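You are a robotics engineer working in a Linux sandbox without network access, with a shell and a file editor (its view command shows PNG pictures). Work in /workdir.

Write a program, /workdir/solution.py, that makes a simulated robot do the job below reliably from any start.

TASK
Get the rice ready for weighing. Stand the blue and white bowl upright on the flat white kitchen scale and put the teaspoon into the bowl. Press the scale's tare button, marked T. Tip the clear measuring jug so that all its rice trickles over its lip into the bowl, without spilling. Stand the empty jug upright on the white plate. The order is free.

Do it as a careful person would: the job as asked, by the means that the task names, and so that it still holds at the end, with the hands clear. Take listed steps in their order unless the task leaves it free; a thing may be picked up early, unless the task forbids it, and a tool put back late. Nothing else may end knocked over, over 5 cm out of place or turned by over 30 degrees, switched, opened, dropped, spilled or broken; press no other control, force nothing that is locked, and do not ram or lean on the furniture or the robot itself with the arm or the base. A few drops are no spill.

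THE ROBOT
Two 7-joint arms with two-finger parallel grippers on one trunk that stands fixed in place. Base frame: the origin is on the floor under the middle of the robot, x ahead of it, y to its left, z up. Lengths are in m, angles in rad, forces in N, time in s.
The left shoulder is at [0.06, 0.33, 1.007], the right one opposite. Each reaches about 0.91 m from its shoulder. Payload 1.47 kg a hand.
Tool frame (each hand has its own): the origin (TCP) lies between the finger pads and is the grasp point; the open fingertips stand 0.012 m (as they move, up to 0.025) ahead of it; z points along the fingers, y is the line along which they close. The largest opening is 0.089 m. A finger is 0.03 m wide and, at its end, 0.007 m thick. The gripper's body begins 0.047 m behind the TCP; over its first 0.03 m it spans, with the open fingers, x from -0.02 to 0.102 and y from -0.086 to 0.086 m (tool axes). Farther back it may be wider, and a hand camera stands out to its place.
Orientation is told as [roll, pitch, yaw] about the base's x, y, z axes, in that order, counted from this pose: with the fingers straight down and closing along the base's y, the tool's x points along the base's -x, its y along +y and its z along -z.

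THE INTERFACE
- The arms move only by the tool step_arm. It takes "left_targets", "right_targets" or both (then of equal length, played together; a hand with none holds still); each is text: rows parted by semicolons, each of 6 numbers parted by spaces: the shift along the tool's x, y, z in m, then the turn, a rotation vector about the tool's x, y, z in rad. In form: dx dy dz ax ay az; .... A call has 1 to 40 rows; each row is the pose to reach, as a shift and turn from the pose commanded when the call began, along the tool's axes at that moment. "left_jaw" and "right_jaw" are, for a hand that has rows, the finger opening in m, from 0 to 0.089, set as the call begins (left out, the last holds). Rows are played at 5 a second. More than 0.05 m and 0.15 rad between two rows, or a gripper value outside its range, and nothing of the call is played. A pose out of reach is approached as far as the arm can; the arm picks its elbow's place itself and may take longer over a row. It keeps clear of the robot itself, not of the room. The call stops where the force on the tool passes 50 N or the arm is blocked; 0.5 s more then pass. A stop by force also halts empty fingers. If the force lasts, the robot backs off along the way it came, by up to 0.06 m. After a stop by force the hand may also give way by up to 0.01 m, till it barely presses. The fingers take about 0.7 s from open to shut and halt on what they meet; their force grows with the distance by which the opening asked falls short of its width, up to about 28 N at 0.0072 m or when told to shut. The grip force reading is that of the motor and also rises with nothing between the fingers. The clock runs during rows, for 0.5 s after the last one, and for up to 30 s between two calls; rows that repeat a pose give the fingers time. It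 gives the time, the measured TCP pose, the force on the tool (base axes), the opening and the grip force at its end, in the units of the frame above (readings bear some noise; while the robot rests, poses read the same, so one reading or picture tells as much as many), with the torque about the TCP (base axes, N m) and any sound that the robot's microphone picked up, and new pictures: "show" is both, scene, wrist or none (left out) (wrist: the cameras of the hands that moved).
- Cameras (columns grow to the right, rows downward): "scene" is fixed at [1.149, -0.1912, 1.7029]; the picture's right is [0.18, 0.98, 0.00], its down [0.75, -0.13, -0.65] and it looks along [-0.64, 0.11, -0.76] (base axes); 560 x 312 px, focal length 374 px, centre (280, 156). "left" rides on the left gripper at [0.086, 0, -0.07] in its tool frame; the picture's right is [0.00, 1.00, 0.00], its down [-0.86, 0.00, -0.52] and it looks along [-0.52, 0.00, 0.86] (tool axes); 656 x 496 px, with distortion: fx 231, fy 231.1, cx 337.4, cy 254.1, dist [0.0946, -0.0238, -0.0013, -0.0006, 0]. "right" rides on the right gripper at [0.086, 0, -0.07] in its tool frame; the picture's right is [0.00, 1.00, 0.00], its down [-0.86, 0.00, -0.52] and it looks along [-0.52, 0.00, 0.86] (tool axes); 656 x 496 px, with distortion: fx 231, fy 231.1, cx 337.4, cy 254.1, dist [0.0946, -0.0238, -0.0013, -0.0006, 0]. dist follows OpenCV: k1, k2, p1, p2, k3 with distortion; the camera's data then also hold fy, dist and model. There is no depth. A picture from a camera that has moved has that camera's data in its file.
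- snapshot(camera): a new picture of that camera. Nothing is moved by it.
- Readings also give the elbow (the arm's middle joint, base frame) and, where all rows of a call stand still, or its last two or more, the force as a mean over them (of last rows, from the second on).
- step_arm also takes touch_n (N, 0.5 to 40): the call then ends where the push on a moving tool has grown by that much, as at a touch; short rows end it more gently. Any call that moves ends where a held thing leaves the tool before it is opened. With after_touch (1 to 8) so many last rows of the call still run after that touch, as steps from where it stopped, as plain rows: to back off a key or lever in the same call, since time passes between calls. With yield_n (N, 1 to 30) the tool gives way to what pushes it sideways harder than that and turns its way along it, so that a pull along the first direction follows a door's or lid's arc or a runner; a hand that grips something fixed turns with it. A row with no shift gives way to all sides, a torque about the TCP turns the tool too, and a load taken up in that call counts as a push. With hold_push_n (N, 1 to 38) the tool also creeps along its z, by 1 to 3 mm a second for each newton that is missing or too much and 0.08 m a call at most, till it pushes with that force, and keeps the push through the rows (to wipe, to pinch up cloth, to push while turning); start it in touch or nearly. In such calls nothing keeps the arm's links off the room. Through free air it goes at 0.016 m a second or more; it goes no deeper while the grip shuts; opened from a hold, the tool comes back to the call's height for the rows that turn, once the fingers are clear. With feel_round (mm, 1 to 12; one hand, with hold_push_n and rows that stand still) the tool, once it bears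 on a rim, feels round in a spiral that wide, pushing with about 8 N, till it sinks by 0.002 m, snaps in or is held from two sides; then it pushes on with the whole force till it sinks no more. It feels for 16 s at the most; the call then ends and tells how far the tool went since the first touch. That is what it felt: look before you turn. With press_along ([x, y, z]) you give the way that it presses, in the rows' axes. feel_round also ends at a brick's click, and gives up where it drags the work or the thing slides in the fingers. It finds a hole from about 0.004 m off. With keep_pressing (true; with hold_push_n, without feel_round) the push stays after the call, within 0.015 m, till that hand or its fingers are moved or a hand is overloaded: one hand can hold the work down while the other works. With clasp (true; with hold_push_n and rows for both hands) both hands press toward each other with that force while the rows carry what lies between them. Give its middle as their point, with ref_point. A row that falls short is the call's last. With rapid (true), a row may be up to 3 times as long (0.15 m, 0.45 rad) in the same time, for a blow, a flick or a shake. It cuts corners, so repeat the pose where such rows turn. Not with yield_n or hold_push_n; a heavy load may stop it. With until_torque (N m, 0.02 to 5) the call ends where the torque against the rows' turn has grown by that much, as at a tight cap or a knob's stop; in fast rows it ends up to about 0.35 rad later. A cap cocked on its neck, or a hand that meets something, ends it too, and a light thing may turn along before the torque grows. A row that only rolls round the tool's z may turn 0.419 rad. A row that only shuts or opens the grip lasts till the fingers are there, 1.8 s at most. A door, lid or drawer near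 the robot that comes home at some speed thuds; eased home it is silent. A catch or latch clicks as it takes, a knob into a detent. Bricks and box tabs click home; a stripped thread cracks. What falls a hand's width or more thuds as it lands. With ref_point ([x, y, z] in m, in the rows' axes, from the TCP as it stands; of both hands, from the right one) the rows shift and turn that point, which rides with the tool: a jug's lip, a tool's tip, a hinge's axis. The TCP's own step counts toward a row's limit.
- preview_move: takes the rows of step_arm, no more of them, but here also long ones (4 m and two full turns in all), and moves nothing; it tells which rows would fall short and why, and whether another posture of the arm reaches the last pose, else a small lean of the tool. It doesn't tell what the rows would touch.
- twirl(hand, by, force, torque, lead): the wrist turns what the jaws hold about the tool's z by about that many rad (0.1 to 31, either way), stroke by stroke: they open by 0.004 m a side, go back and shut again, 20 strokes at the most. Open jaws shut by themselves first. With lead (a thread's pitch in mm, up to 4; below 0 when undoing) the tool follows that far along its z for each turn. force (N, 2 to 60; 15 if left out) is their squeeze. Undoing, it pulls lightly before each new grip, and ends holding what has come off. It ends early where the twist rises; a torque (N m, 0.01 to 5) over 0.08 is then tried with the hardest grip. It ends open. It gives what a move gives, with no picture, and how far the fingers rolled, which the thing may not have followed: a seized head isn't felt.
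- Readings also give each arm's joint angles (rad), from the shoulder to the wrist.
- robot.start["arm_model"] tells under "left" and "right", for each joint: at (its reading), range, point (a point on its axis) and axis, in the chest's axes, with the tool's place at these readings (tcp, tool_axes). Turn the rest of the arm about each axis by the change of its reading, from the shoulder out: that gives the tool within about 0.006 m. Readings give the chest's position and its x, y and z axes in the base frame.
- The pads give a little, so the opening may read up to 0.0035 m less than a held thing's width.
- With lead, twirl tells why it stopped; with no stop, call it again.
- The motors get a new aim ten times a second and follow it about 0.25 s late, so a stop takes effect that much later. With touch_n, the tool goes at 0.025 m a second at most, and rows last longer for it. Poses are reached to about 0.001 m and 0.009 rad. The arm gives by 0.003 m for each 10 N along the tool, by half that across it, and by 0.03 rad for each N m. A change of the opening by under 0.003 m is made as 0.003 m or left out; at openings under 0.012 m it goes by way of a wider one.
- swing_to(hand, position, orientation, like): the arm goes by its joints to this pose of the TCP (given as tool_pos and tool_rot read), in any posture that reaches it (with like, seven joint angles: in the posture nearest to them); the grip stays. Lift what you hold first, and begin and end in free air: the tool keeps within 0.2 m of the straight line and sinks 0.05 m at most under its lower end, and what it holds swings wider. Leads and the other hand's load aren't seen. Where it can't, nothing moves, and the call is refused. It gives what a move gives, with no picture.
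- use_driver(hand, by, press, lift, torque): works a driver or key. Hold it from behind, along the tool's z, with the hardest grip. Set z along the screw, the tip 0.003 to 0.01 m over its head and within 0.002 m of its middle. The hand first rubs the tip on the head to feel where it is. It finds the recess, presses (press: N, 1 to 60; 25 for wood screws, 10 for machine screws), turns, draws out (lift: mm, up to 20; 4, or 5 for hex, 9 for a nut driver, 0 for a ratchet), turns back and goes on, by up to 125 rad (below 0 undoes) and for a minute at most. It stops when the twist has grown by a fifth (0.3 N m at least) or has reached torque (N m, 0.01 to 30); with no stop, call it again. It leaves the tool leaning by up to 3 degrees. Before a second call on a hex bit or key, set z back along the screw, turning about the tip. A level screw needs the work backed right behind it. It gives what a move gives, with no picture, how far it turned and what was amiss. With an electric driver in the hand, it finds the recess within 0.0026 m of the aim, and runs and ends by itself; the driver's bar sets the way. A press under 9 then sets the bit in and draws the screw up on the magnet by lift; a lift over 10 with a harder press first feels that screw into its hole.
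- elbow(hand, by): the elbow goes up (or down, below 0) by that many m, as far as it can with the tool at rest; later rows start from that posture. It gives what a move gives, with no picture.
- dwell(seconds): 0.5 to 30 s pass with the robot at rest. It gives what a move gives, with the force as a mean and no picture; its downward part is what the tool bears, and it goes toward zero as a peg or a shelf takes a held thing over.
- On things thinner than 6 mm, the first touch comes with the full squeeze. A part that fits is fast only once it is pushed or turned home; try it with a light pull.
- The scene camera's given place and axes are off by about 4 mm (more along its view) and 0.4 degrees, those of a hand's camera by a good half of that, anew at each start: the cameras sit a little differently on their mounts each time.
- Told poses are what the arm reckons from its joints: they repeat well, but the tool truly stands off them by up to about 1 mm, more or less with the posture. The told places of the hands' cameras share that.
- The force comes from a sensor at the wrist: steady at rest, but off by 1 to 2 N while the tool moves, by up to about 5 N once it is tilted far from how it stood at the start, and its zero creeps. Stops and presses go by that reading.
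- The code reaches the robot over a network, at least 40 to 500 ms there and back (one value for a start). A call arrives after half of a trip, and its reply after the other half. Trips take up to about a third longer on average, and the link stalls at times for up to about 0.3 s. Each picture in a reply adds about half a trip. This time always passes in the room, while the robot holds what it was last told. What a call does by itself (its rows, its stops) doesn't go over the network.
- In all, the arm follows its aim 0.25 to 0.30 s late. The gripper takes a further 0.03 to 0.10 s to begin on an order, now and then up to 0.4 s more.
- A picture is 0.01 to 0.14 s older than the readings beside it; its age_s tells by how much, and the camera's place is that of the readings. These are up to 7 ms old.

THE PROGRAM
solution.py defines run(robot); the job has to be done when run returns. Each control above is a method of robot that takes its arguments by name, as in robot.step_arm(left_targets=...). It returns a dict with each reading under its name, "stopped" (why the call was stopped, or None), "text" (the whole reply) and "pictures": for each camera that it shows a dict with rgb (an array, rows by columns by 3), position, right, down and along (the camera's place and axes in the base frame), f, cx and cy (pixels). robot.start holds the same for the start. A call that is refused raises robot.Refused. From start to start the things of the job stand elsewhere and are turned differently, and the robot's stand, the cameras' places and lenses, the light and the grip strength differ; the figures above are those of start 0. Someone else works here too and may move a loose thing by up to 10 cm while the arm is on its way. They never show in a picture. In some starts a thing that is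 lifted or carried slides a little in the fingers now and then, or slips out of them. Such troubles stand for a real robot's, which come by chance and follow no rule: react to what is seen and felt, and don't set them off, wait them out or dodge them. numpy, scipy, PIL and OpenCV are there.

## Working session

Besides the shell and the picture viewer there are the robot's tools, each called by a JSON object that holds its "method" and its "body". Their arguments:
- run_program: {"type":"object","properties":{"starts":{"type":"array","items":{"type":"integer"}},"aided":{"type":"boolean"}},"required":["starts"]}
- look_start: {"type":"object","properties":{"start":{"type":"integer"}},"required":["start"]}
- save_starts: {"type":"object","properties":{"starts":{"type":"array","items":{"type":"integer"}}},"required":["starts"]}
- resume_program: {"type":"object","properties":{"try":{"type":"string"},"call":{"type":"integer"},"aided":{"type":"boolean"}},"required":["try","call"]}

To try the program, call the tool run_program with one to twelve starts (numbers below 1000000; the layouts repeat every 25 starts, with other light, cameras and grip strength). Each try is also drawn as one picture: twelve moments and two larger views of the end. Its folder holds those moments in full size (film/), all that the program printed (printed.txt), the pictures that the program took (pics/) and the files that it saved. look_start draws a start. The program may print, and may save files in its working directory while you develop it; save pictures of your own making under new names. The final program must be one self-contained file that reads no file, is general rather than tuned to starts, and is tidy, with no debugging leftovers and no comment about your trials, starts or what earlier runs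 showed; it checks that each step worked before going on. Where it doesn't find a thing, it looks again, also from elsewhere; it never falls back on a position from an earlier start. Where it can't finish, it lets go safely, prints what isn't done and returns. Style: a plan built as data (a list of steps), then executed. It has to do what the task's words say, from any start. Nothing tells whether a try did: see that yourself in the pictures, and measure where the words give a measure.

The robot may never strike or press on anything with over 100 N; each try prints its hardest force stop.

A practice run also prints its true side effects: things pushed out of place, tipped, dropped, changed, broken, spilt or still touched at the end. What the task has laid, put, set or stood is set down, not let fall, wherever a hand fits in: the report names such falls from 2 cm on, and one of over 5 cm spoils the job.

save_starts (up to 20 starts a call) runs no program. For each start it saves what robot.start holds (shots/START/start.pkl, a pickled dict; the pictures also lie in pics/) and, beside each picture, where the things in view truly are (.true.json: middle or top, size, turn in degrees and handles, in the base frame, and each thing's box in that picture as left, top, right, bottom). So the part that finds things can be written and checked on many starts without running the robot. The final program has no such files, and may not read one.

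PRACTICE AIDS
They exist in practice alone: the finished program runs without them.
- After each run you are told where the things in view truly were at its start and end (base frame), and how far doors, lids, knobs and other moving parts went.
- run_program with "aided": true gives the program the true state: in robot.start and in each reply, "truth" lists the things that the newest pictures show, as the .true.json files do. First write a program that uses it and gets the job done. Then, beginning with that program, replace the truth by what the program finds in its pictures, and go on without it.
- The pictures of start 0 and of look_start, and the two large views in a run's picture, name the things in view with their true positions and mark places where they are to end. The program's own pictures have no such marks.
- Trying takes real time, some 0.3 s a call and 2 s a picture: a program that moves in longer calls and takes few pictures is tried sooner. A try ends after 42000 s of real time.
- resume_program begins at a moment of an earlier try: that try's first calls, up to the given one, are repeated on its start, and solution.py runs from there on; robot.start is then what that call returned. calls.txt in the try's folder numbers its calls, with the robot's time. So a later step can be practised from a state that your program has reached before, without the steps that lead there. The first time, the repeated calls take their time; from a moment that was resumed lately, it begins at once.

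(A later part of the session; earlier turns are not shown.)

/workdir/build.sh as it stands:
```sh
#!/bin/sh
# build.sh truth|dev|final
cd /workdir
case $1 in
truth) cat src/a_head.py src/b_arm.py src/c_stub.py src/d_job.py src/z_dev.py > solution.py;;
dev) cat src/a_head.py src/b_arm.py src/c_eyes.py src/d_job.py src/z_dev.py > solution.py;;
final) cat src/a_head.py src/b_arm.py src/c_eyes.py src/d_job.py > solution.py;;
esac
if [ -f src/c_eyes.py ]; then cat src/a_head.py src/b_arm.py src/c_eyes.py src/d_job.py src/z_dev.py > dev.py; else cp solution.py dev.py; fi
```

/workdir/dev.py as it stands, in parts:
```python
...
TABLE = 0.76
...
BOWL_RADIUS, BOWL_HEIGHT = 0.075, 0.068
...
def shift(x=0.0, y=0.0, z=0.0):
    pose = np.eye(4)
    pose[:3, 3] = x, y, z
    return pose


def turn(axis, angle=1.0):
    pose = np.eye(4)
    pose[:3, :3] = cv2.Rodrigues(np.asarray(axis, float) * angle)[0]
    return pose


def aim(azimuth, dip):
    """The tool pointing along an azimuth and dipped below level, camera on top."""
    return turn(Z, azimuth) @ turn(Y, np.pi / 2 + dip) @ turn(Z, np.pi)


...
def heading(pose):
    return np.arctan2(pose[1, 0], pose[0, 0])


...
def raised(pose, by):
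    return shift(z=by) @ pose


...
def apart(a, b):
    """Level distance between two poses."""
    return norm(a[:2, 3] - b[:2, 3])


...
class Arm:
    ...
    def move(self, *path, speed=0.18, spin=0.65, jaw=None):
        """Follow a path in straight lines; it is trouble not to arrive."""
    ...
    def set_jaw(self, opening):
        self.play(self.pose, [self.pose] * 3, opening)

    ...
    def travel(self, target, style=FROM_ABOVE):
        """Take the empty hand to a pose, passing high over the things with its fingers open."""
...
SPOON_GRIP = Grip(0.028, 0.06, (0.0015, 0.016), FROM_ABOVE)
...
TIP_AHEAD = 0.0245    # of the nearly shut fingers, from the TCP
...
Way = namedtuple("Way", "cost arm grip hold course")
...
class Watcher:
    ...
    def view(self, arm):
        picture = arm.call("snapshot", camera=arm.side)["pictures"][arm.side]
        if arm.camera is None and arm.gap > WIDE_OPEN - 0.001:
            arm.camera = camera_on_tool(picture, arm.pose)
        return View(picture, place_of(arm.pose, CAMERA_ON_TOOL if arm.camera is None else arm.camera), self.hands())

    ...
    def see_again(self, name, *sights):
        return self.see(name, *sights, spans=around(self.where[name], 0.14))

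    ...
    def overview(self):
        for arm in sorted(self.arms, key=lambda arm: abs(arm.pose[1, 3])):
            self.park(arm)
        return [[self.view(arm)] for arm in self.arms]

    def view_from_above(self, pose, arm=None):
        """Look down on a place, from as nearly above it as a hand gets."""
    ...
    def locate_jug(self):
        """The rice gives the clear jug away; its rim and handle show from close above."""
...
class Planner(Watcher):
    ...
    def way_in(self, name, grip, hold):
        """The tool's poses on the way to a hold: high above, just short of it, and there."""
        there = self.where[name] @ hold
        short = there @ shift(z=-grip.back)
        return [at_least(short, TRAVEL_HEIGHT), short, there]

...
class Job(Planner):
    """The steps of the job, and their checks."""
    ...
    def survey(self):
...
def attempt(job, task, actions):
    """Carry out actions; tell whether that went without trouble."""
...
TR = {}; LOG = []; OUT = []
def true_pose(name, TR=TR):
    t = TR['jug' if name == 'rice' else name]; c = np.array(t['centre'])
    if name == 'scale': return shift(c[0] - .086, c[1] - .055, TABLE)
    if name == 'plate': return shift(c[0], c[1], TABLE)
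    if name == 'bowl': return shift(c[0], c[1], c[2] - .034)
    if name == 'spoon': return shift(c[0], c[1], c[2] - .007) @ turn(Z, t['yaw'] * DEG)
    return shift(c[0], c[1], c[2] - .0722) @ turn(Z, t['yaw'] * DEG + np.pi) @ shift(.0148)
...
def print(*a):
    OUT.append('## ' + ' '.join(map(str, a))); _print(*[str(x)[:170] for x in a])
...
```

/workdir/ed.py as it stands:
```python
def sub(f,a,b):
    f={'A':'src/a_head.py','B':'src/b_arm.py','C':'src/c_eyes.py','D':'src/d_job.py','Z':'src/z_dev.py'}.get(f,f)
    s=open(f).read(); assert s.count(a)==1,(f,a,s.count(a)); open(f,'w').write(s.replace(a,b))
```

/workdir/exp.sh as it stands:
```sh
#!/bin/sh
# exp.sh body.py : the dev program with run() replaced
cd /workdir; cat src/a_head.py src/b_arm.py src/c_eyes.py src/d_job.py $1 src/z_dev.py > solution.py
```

View /workdir/v/a.png

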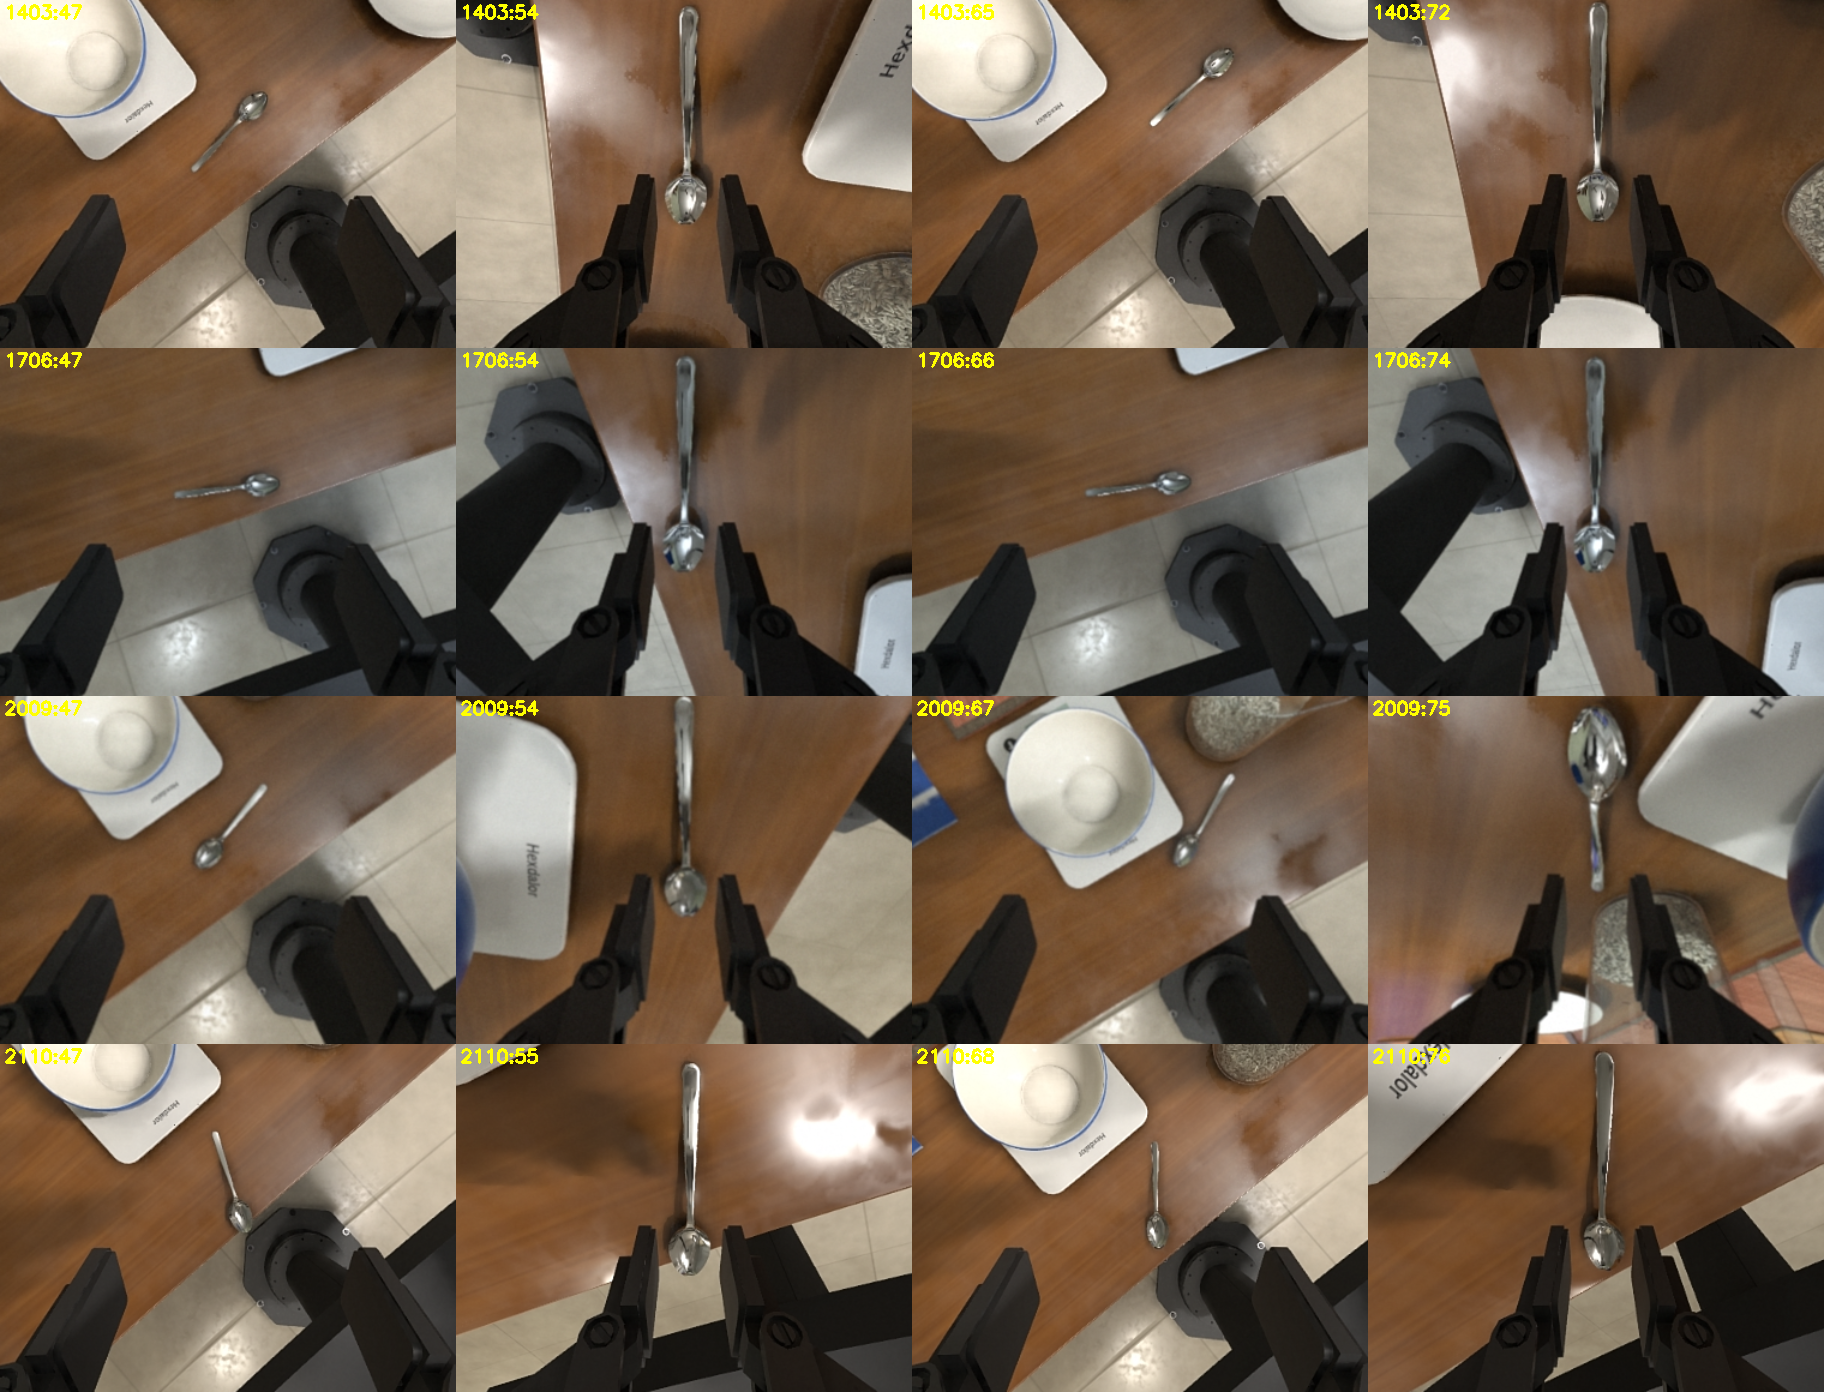

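```bash
cd /workdir && cat > body.py <<'E'

def run(robot):
    job = Job(robot)
    job.overview()
    for n in ('scale', 'plate', 'jug'):
        job.where[n] = true_pose(n)
    job.where['bowl'] = true_pose('bowl')
    job.where['spoon'] = true_pose('spoon')
    arm = job.left
    flip = None
    for k in range(12):
        job.where['spoon'] = shift(*true_pose('spoon')[:2, 3], TABLE) @ turn(Z, heading(true_pose('spoon')))
        hold = shift(0.002, 0, 0.001) @ aim(np.pi, np.pi / 2) @ shift(z=-TIP_AHEAD)
        way = Way(0, arm, SPOON_GRIP, hold, [])
        top, short, there = job.way_in('spoon', way.grip, hold)
        try:
            if k == 0:
                arm.travel(top)
            arm.move(short, jaw=0.028)
            job.view(arm)
            job.where['spoon'] = shift(*true_pose('spoon')[:2, 3], TABLE) @ turn(Z, heading(true_pose('spoon')))
            top, short, there = job.way_in('spoon', way.grip, hold)
            arm.move(short, there, speed=0.06)
            t0 = TR['spoon'].get('tilt')
            arm.set_jaw(0.0); g0 = arm.gap; f0 = arm.readings['left_gripper_force']; t1 = TR['spoon'].get('tilt')
            arm.move(raised(there, 0.04), speed=0.06)
            print(k, 'tilt', t0, t1, TR['spoon'].get('tilt'), 'gap', g0, arm.gap, 'force', f0)
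            arm.move(raised(there, 0.001), speed=0.06)
        except Trouble as t:
            print(k, 'tilt', t0, t1, TR['spoon'].get('tilt'), 'gap', g0, arm.gap, 'force', f0, 'LOST', str(t)[:20])
        arm.set_jaw(0.028)
E
./exp.sh body.py
```

```text
(no output)
```

{"method": "run_program", "body": {"starts": [2110,2009,1706,35], "aided": true}}

```text
start 2110: the program ran to its end; ended at 145 s after 89 calls; force stops 0; side effects: none; picture: runs/018_start2110/film.png
truly, at the start (base frame, m): cereal bowl middle [0.544, 0.388, 0.794], turned -86.0 degrees; kitchen scale pan top [0.602, 0.02, 0.778], turned 90.0 degrees; teaspoon middle [0.413, 0.016, 0.767], turned 156.0 degrees; kitchen scale tare button middle [0.706, 0.075, 0.779], slid to -0.0 (shut 0.0, open 0.002); measuring jug middle [0.514, -0.22, 0.832], turned 1.0 degrees; side plate middle [0.544, -0.417, 0.77], turned -171.0 degrees
truly, at the end (base frame, m): cereal bowl middle [0.544, 0.388, 0.794], turned -86.0 degrees; kitchen scale pan top [0.602, 0.02, 0.778], turned 90.0 degrees; teaspoon middle [0.411, 0.014, 0.767], turned 154.0 degrees; kitchen scale tare button middle [0.706, 0.075, 0.779], slid to -0.0 (shut 0.0, open 0.002); measuring jug middle [0.514, -0.22, 0.832], turned 1.0 degrees; side plate middle [0.544, -0.417, 0.77], turned -171.0 degrees; kitchen scale middle [0.62, 0.02, 0.769], turned 90.0 degrees
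truly, parts that move: kitchen scale tare button slides from 0 (shut) to 2 (open) mm: -0 at the start, -0 to -0 on the way, -0 at the end
0 tilt 0 1 1 gap 0.0065 0.0065 force 20.5
1 tilt 0 0 1 gap 0.0068 0.0068 force 20.2
2 tilt 0 1 1 gap 0.0065 0.0065 force 20.1
3 tilt 0 2 2 gap 0.0065 0.0065 force 20.6
4 tilt 5 6 6 gap 0.0068 0.0068 force 20.0
5 tilt 0 1 1 gap 0.0068 0.0068 force 20.5
6 tilt 0 1 1 gap 0.0068 0.0068 force 20.2
7 tilt 0 2 2 gap 0.0068 0.0068 force 19.9
8 tilt 0 0 0 gap 0.0068 0.0068 force 20.0
9 tilt 0 1 1 gap 0.0068 0.0068 force 20.4
10 tilt 0 4 4 gap 0.0068 0.0068 force 20.5
11 tilt 5 2 2 gap 0.0068 0.0068 force 20.1

start 2009: the program ran to its end; ended at 132 s after 87 calls; force stops 0; side effects: none; picture: runs/018_start2009/film.png
truly, at the start (base frame, m): cereal bowl middle [0.654, 0.281, 0.794], turned 68.0 degrees; kitchen scale pan top [0.702, 0.02, 0.778], turned 90.0 degrees; teaspoon middle [0.547, -0.026, 0.767], turned 105.0 degrees; kitchen scale tare button middle [0.806, 0.075, 0.779], slid to -0.0 (shut 0.0, open 0.002); measuring jug middle [0.716, -0.171, 0.832], turned 23.0 degrees; side plate middle [0.676, -0.425, 0.77], turned -117.0 degrees
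truly, at the end (base frame, m): cereal bowl middle [0.654, 0.281, 0.794], turned 68.0 degrees; kitchen scale pan top [0.702, 0.02, 0.778], turned 90.0 degrees; teaspoon middle [0.518, -0.129, 0.767], turned 117.0 degrees; kitchen scale tare button middle [0.806, 0.075, 0.779], slid to -0.0 (shut 0.0, open 0.002); measuring jug middle [0.716, -0.171, 0.832], turned 23.0 degrees; side plate middle [0.676, -0.425, 0.77], turned -117.0 degrees; kitchen scale middle [0.72, 0.02, 0.769], turned 90.0 degrees
truly, parts that move: kitchen scale tare button slides from 0 (shut) to 2 (open) mm: -0 at the start, -0 to -0 on the way, -0 at the end
0 tilt 18 18 18 gap 0.0 0.0 force 20.5
1 tilt 18 12 12 gap 0.0068 0.0068 force 24.6
2 tilt 18 17 18 gap 0.0068 0.0068 force 23.5
3 tilt 18 18 18 gap 0.0064 0.0064 force 24.3
4 tilt 18 18 22 gap 0.0068 0.0064 force 24.4
5 tilt 18 15 13 gap 0.0068 0.0 force 24.0 LOST stopped in row 6 (le
6 tilt 13 8 8 gap 0.0068 0.0068 force 24.3
7 tilt 13 13 13 gap 0.0064 0.0064 force 24.1
8 tilt 13 12 18 gap 0.0068 0.0 force 23.9 LOST stopped in row 6 (le
9 tilt 18 15 15 gap 0.0068 0.0068 force 24.1
10 tilt 18 15 15 gap 0.0068 0.0068 force 23.8
11 tilt 18 12 12 gap 0.0068 0.0068 force 24.4

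start 1706: the program ran to its end; ended at 134 s after 88 calls; force stops 0; side effects: none; picture: runs/018_start1706/film.png
truly, at the start (base frame, m): cereal bowl middle [0.572, 0.206, 0.794], turned -178.0 degrees; kitchen scale pan top [0.652, 0.02, 0.778], turned 90.0 degrees; teaspoon middle [0.449, 0.201, 0.767], turned -103.0 degrees; kitchen scale tare button middle [0.756, 0.075, 0.779], slid to -0.0 (shut 0.0, open 0.002); measuring jug middle [0.588, -0.186, 0.832], turned -9.0 degrees; side plate middle [0.652, -0.428, 0.77], turned -95.0 degrees
truly, at the end (base frame, m): cereal bowl middle [0.589, 0.202, 0.794], turned 177.0 degrees; kitchen scale pan top [0.652, 0.02, 0.778], turned 90.0 degrees; teaspoon middle [0.454, 0.206, 0.767], turned -111.0 degrees; kitchen scale tare button middle [0.756, 0.075, 0.779], slid to -0.0 (shut 0.0, open 0.002); measuring jug middle [0.588, -0.186, 0.832], turned -9.0 degrees; side plate middle [0.652, -0.428, 0.77], turned -95.0 degrees; kitchen scale middle [0.67, 0.02, 0.769], turned 90.0 degrees; dish cloth middle [0.86, 0.339, 0.761], its own corners [[1.005, 0.498, 0.766], [0.708, 0.489, 0.761], [0.715, 0.185, 0.761], [1.018, 0.199, 0.761]], 100% lying open
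truly, parts that move: kitchen scale tare button slides from 0 (shut) to 2 (open) mm: -0 at the start, -0 to -0 on the way, -0 at the end
0 tilt 0 0 0 gap 0.0068 0.0068 force 21.5
1 tilt 0 2 2 gap 0.0065 0.0065 force 21.2
2 tilt 0 0 0 gap 0.0068 0.0068 force 21.6
3 tilt 0 4 4 gap 0.0068 0.0068 force 21.6
4 tilt 0 0 13 gap 0.0068 0.0 force 21.3 LOST stopped in row 6 (le
5 tilt 13 13 14 gap 0.0068 0.0068 force 21.5
6 tilt 13 13 14 gap 0.0068 0.0068 force 21.8
7 tilt 5 5 5 gap 0.0068 0.0068 force 21.2
8 tilt 5 3 3 gap 0.0065 0.0065 force 21.2
9 tilt 0 2 2 gap 0.0068 0.0068 force 21.3
10 tilt 0 0 1 gap 0.0068 0.0068 force 21.4
11 tilt 5 3 3 gap 0.0065 0.0065 force 21.2

start 35: the program ran to its end; ended at 144 s after 88 calls; force stops 0; side effects: none; picture: runs/018_start35/film.png
truly, at the start (base frame, m): cereal bowl middle [0.544, 0.388, 0.794], turned -86.0 degrees; kitchen scale pan top [0.602, 0.02, 0.778], turned 90.0 degrees; teaspoon middle [0.413, 0.016, 0.767], turned 156.0 degrees; kitchen scale tare button middle [0.706, 0.075, 0.779], slid to -0.0 (shut 0.0, open 0.002); measuring jug middle [0.514, -0.22, 0.832], turned 1.0 degrees; side plate middle [0.544, -0.417, 0.77], turned -171.0 degrees
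truly, at the end (base frame, m): cereal bowl middle [0.544, 0.388, 0.794], turned -86.0 degrees; kitchen scale pan top [0.602, 0.02, 0.778], turned 90.0 degrees; teaspoon middle [0.427, -0.091, 0.767], turned 146.0 degrees; kitchen scale tare button middle [0.706, 0.075, 0.779], slid to -0.0 (shut 0.0, open 0.002); measuring jug middle [0.514, -0.22, 0.832], turned 1.0 degrees; side plate middle [0.544, -0.417, 0.77], turned -171.0 degrees; kitchen scale middle [0.62, 0.02, 0.769], turned 90.0 degrees
truly, parts that move: kitchen scale tare button slides from 0 (shut) to 2 (open) mm: -0 at the start, -0 to -0 on the way, -0 at the end
0 tilt 1 0 0 gap 0.0 0.0 force 23.0
1 tilt 0 1 1 gap 0.0067 0.0067 force 27.5
2 tilt 0 1 2 gap 0.0064 0.0064 force 26.9
3 tilt 0 0 0 gap 0.0067 0.0067 force 27.3
4 tilt 0 1 1 gap 0.0067 0.0067 force 26.9
5 tilt 0 1 0 gap 0.0067 0.0067 force 27.3
6 tilt 18 12 13 gap 0.0067 0.0067 force 27.1
7 tilt 5 5 5 gap 0.0064 0.0064 force 27.1
8 tilt 5 3 3 gap 0.0064 0.0064 force 27.3
9 tilt 0 0 0 gap 0.0067 0.0067 force 27.7
10 tilt 0 4 5 gap 0.0067 0.0 force 27.4 LOST stopped in row 6 (le
11 tilt 5 5 5 gap 0.0064 0.0064 force 27.4
```

```bash
cd /workdir && cat > body.py <<'E'

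def run(robot):
    job = Job(robot)
    sights = job.overview()
    job.survey(); job.locate_jug()
    for k in range(4):
        if attempt(job, 'spoon', [Job.move_spoon]):
            break
        attempt(job, 'free', [Job.recover])
E
./exp.sh body.py
```

```text
(no output)
```

{"method": "resume_program", "body": {"try": "runs/016_start2009", "call": 57, "aided": true}}

```text
start 2009: the program ran to its end; ended at 216 s after 79 calls; force stops 0; side effects: none; picture: runs/019_start2009/film.png
truly, at the start (base frame, m): cereal bowl middle [0.654, 0.281, 0.794], turned 68.0 degrees; kitchen scale pan top [0.702, 0.02, 0.778], turned 90.0 degrees; teaspoon middle [0.547, -0.026, 0.767], turned 105.0 degrees; kitchen scale tare button middle [0.806, 0.075, 0.779], slid to -0.0 (shut 0.0, open 0.002); measuring jug middle [0.716, -0.171, 0.832], turned 23.0 degrees; side plate middle [0.676, -0.425, 0.77], turned -117.0 degrees
truly, at the end (base frame, m): cereal bowl middle [0.705, 0.02, 0.812], turned 45.0 degrees; kitchen scale pan top [0.702, 0.02, 0.778], turned 90.0 degrees; teaspoon middle [0.726, 0.006, 0.824], turned 140.0 degrees; kitchen scale tare button middle [0.806, 0.075, 0.779], slid to -0.0 (shut 0.0, open 0.002); measuring jug middle [0.716, -0.171, 0.832], turned 23.0 degrees; side plate middle [0.676, -0.425, 0.77], turned -117.0 degrees; kitchen scale middle [0.72, 0.02, 0.769], turned 90.0 degrees
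truly, parts that move: kitchen scale tare button slides from 0 (shut) to 2 (open) mm: -0 at the start, -0 to -0 on the way, -0 at the end
spoon: the spoon is slipping from the fingers
spoon: the spoon is slipping from the fingers
spoon: the spoon is not in the fingers
```

```bash
cd /workdir && grep -E "move_spoon/(take|set_on)|^##|recover|match spoon" runs/019_start2009/trace.txt | grep -v "pic " | sed -E 's/ m\[[^]]*\]//; s/; the commanded pose[^]]*\]/]/; s/ q\[[^]]*\]//; s/move_spoon\///' | cut -c1-250; grep -m1 "move_spoon/take/approach" -n runs/019_start2009/trace.txt | cut -c1-60; grep "pic .*make_sure" runs/019_start2009/trace.txt | cut -c1-30
```

```text
   match spoon 0.66 [0.69, 0.66, 0.65, 0.67] cpu 2.7 at [ 0.603 -0.087  0.76 ] 117 ERR [-3.  2.  0.] 1.1
   match spoon 0.69 [0.67, 0.67, 0.75, 0.73] cpu 2.8 at [ 0.603 -0.084  0.76 ] 116 ERR [-3.   4.5  0. ] 0.3
   match spoon 0.65 [0.64, 0.63, 0.73, 0.68] cpu 0.3 at [ 0.604 -0.086  0.76 ] 117 ERR [-2.  3.  0.] 0.8
108.8 r take/approach/park/travel/swing p[0.4027, -0.3701, 1.1262] f[-0.5, 0.3, 0.4] g0.0888  
112.7 l take/approach/travel/swing p[0.6045, -0.0874, 1.0203] f[0.1, -0.1, -0.5] g0.0884  
   match spoon 0.63 [0.63, 0.62, 0.68, 0.64] cpu 0.1 at [ 0.604 -0.088  0.76 ] 117 ERR [-1.5  1.   0. ] 0.8
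115.9 l take/approach/move p[0.6055, -0.0894, 0.8461] f[-0.1, -0.3, 0.1] g0.0276  
   match spoon 0.74 [0.77, 0.72, 0.82, 0.73] cpu 0.1 at [ 0.605 -0.089  0.76 ] 117 ERR [-1.  0.  0.] 0.8
119.3 l take/feel p[0.613, -0.1037, 0.7892] f[0.1, -0.3, 0.0] g0.0276  
120.9 l take/set_jaw p[0.6131, -0.1039, 0.7904] f[0.6, -0.9, 2.8] g0.0064  spoon [0.608, -0.089, 0.768] y111.0 t29 inhand [0.021 0.002 0.018]
124.7 l set_on/bring/carry/move p[0.6133, -0.1031, 0.9569] f[0.1, -0.4, -0.2] g0.0028  spoon [0.61, -0.088, 0.938] y107.0 t87 inhand [0.019 0.004 0.015]
## spoon: the spoon is slipping from the fingers
125.8 l recover/put_back/carry/move p[0.6142, -0.104, 0.9576] f[-0.2, -0.7, -0.2] g0.0028  
128.2 l recover/put_back/lower/carry/move p[0.6109, -0.1045, 0.8134] f[-0.2, -0.6, 0.3] g0.0028  spoon [0.607, -0.089, 0.794] y107.0 t86 inhand [0.02  0.004 0.015]
130.1 l recover/put_back/lower/feel p[0.6127, -0.1027, 0.7909] f[0.5, -0.2, -0.3] g0.0028 ["stopped in row 7 (left hand): the force on the tool changed by as much as was asked] spoon [0.608, -0.087, 0.772] y107.0 t86 inhand [0.02  0.003 0.014]
131.9 l recover/put_back/let_go/set_jaw p[0.6127, -0.1027, 0.7909] f[0.6, -0.3, -0.4] g0.028  spoon [0.61, -0.084, 0.767] y113.0 t18 FREE
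133.6 l recover/put_back/let_go/move p[0.6063, -0.0898, 0.85] f[0.2, -0.4, 0.0] g0.028  
   match spoon 0.59 [0.7, 0.53, 0.67, 0.69] cpu 0.3 at [ 0.608 -0.08   0.76 ] 112 ERR [-2.5  4.   0. ] -0.6
144.9 r take/approach/park/travel/swing p[0.4022, -0.3693, 1.1258] f[-0.3, 0.7, 0.2] g0.0888  
148.7 l take/approach/travel/swing p[0.6081, -0.0819, 1.0199] f[-0.2, -0.1, 0.0] g0.0884  
   match spoon 0.55 [0.7, 0.47, 0.67, 0.68] cpu 0.0 at [ 0.61  -0.082  0.76 ] 111 ERR [-0.5  1.5  0. ] -1.9
151.9 l take/approach/move p[0.6107, -0.0839, 0.8468] f[-0.2, -0.3, 0.5] g0.0276  
   match spoon 0.71 [0.7, 0.7, 0.76, 0.75] cpu 0.1 at [ 0.61  -0.082  0.76 ] 112 ERR [-0.5  1.5  0. ] -1.5
155.3 l take/feel p[0.616, -0.0977, 0.7889] f[-0.5, -0.7, 0.0] g0.0276  
156.9 l take/set_jaw p[0.6161, -0.0981, 0.7896] f[-0.1, -1.4, 2.4] g0.0068  spoon [0.61, -0.085, 0.768] y116.0 t27 inhand [ 0.019 -0.001  0.017]
160.8 l set_on/bring/carry/move p[0.6164, -0.0971, 0.957] f[-0.2, -0.1, -0.3] g0.0028  spoon [0.609, -0.085, 0.938] y121.0 t90 inhand [ 0.018 -0.003  0.015]
## spoon: the spoon is slipping from the fingers
162.0 l recover/put_back/carry/move p[0.6154, -0.0982, 0.9585] f[0.0, 0.0, -0.1] g0.0028  spoon [0.608, -0.086, 0.939] y121.0 t90 inhand [ 0.018 -0.003  0.016]
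164.4 l recover/put_back/lower/carry/move p[0.6154, -0.0979, 0.8134] f[-0.1, -0.4, -0.2] g0.0028  spoon [0.607, -0.085, 0.793] y122.0 t91 inhand [ 0.02  -0.003  0.016]
166.2 l recover/put_back/lower/feel p[0.616, -0.0979, 0.7913] f[-0.1, -0.7, -0.1] g0.0028 ["stopped in row 7 (left hand): the force on the tool changed by as much as was asked] spoon [0.608, -0.084, 0.772] y121.0 t92 inhand [ 0.02  -0.002  0.015]
167.6 l recover/put_back/let_go/set_jaw p[0.616, -0.0979, 0.7913] f[-0.1, -0.7, 0.1] g0.028  spoon [0.6, -0.089, 0.767] y132.0 t13 FREE
169.4 l recover/put_back/let_go/move p[0.6102, -0.0838, 0.8501] f[-0.2, -0.3, 0.2] g0.028  
   match spoon 0.70 [0.7, 0.69, 0.74, 0.74] cpu 0.3 at [ 0.598 -0.087  0.76 ] 132 ERR [-1.5  2.   0. ] 0.5
182.4 r take/approach/travel/swing p[0.584, -0.0706, 1.0202] f[0.0, 0.4, 0.0] g0.0888  
   match spoon 0.66 [0.64, 0.64, 0.75, 0.67] cpu 0.0 at [ 0.598 -0.087  0.76 ] 132 ERR [-1.5  2.   0. ] 0.1
186.4 r take/approach/move p[0.5829, -0.0698, 0.8463] f[-0.1, 0.5, -0.1] g0.028  
   match spoon 0.76 [0.75, 0.77, 0.81, 0.76] cpu 0.0 at [ 0.6   -0.088  0.76 ] 132 ERR [-0.5  1.   0. ] 0.5
189.8 r take/feel p[0.5941, -0.0827, 0.7889] f[-0.2, 0.6, 0.0] g0.028  
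191.1 r take/set_jaw p[0.5934, -0.0817, 0.7889] f[0.0, 0.7, 0.7] g0.0064  spoon [0.601, -0.089, 0.767] y130.0 t13 inhand [-0.005  0.001  0.024]
195.1 r set_on/bring/carry/move p[0.5934, -0.0828, 0.9586] f[-0.1, 0.2, -0.5] g0.0064  spoon [0.601, -0.09, 0.937] y130.0 t13 inhand [-0.005  0.001  0.023]
197.7 r set_on/bring/carry/move p[0.708, 0.019, 0.9072] f[-0.4, 0.1, -0.1] g0.006  spoon [0.72, 0.013, 0.885] y147.0 t14 inhand [-0.004  0.001  0.026]
199.3 r set_on/lower/carry/move p[0.7074, 0.0194, 0.8899] f[-0.4, 0.0, 0.3] g0.006  spoon [0.719, 0.014, 0.868] y148.0 t14 inhand [-0.004  0.001  0.025]
201.4 r set_on/lower/feel p[0.7083, 0.0189, 0.864] f[0.0, 0.4, -0.2] g0.0 ["stopped in row 7 (right hand): the force on the tool changed by as much as was asked] spoon [0.726, 0.006, 0.824] y140.0 t33 inhand [-0.005 -0.002  0.045]
## spoon: the spoon is not in the fingers
203.2 r recover/let_go/set_jaw p[0.709, 0.0193, 0.8661] f[-0.3, 0.1, 0.1] g0.028  
204.9 r recover/let_go/move p[0.6891, 0.0311, 0.9215] f[-0.5, 0.4, -0.1] g0.028  
   match spoon 0.39 NO [0.36, 0.36, 0.42, 0.53] cpu 0.3 at [ 0.857 -0.11   0.76 ] -90 ERR [ 131.1 -116.1  -57. ] 129.6
26:108.8 r move_spoon/take/approach/park/travel/swing p[0.40
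   pic 11 left move_spoon/take
   pic 12 left move_spoon/take
   pic 17 left move_spoon/take
   pic 18 left move_spoon/take
   pic 23 right move_spoon/tak
   pic 24 right move_spoon/tak
```

```bash
cd /workdir && python3 - <<'E'
from ed import sub
sub('D','if abs(way.arm.gap - gap) > 0.003:','if way.arm.gap > gap + 0.003:')
sub('D','''        if "spoon" not in self.where or not self.see_again("spoon", [self.view_from_above(self.where["spoon"])]):
''','''        on_table = "spoon" in self.where and apart(self.where["spoon"], self.where["bowl"]) > BOWL_RADIUS
        if not (on_table and self.see_again("spoon", [self.view_from_above(self.where["spoon"])])):
''')
sub('D','ATTEMPTS = 5','ATTEMPTS = 8')
E
./build.sh dev
```

```text
(no output)
```

{"method": "resume_program", "body": {"try": "runs/016_start2009", "call": 57, "aided": true}}

```text
start 2009: the program ran to its end; ended at 277 s after 118 calls; force stops 0; side effects: none; picture: runs/020_start2009/film.png
truly, at the start (base frame, m): cereal bowl middle [0.654, 0.281, 0.794], turned 68.0 degrees; kitchen scale pan top [0.702, 0.02, 0.778], turned 90.0 degrees; teaspoon middle [0.547, -0.026, 0.767], turned 105.0 degrees; kitchen scale tare button middle [0.806, 0.075, 0.779], slid to -0.0 (shut 0.0, open 0.002); measuring jug middle [0.716, -0.171, 0.832], turned 23.0 degrees; side plate middle [0.676, -0.425, 0.77], turned -117.0 degrees
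truly, at the end (base frame, m): cereal bowl middle [0.705, 0.02, 0.812], turned 45.0 degrees; kitchen scale pan top [0.702, 0.02, 0.778], turned 90.0 degrees; teaspoon middle [0.729, 0.005, 0.825], turned 130.0 degrees; kitchen scale tare button middle [0.806, 0.075, 0.779], slid to -0.0 (shut 0.0, open 0.002); measuring jug middle [0.661, -0.422, 0.839], turned 148.0 degrees; side plate middle [0.676, -0.425, 0.77], turned -117.0 degrees
truly, parts that move: kitchen scale tare button slides from 0 (shut) to 2 (open) mm: -0 at the start, -0 to 2 on the way, -0 at the end
```

```bash
cd /workdir && grep -E "move_spoon/(take|set_on)|^##|recover|spoon_bearing" runs/020_start2009/trace.txt | grep -v "pic " | sed -E 's/ m\[[^]]*\]//; s/; the commanded pose[^]]*\]/]/; s/ q\[[^]]*\]//; s/move_spoon\///' | cut -c1-250; grep -h spoon_bearing runs/0*/trace.txt | awk '{print $2}' | sort | uniq -c | sort -rn | head -3
```

```text
109.7 r take/approach/park/travel/swing p[0.4031, -0.3691, 1.1256] f[-0.2, 0.3, 0.2] g0.0888  
113.6 l take/approach/travel/swing p[0.5996, -0.0787, 1.0195] f[-0.3, -0.2, -0.3] g0.0884  
116.9 l take/approach/move p[0.6009, -0.0785, 0.8471] f[-0.2, -0.2, -0.3] g0.0276  
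120.3 l take/feel p[0.6057, -0.0907, 0.7887] f[0.0, -0.3, 0.5] g0.0276  
121.8 l take/set_jaw p[0.606, -0.0908, 0.7893] f[0.1, -0.9, 1.8] g0.0064  spoon [0.607, -0.089, 0.768] y113.0 t19 inhand [0.006 0.002 0.02 ]
125.8 l set_on/bring/carry/move p[0.6059, -0.0907, 0.9581] f[0.0, -0.9, -0.4] g0.006  spoon [0.607, -0.089, 0.936] y110.0 t33 inhand [0.006 0.002 0.021]
128.4 l set_on/bring/carry/move p[0.7163, 0.0098, 0.9078] f[-0.4, -0.8, -0.5] g0.0028  spoon [0.721, 0.009, 0.884] y127.0 t88 inhand [0.005 0.003 0.024]
130.1 l set_on/lower/carry/move p[0.7166, 0.0111, 0.8911] f[-0.2, -0.5, -0.4] g0.0028  spoon [0.722, 0.011, 0.867] y127.0 t88 inhand [0.005 0.004 0.024]
132.4 l set_on/lower/feel p[0.7164, 0.0097, 0.8611] f[-0.2, -0.4, 0.2] g0.0032 ["stopped in row 7 (left hand): the force on the tool changed by as much as was asked] spoon [0.721, 0.009, 0.837] y126.0 t91 inhand [0.006 0.003 0.024]
134.7 l set_on/let_go/set_jaw p[0.7165, 0.0098, 0.8618] f[0.0, -0.6, 0.2] g0.028  spoon [0.729, 0.005, 0.825] y130.0 t34 FREE
136.4 l set_on/let_go/move p[0.7009, 0.0256, 0.9175] f[0.5, -0.7, -0.4] g0.028  
   spoon_bearing -25 truth {'name': 'teaspoon', 'centre': [0.729, 0.005, 0.825], 'size': [0.14, 0.029, 0.014], 'yaw': 130.0, 'tilt': 34, 'foot_top_z': [0.78, 0.87], 'handles': [[0.74, -0.007, 0.836]]}
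      4 None
      4 -61
      4 -47
```

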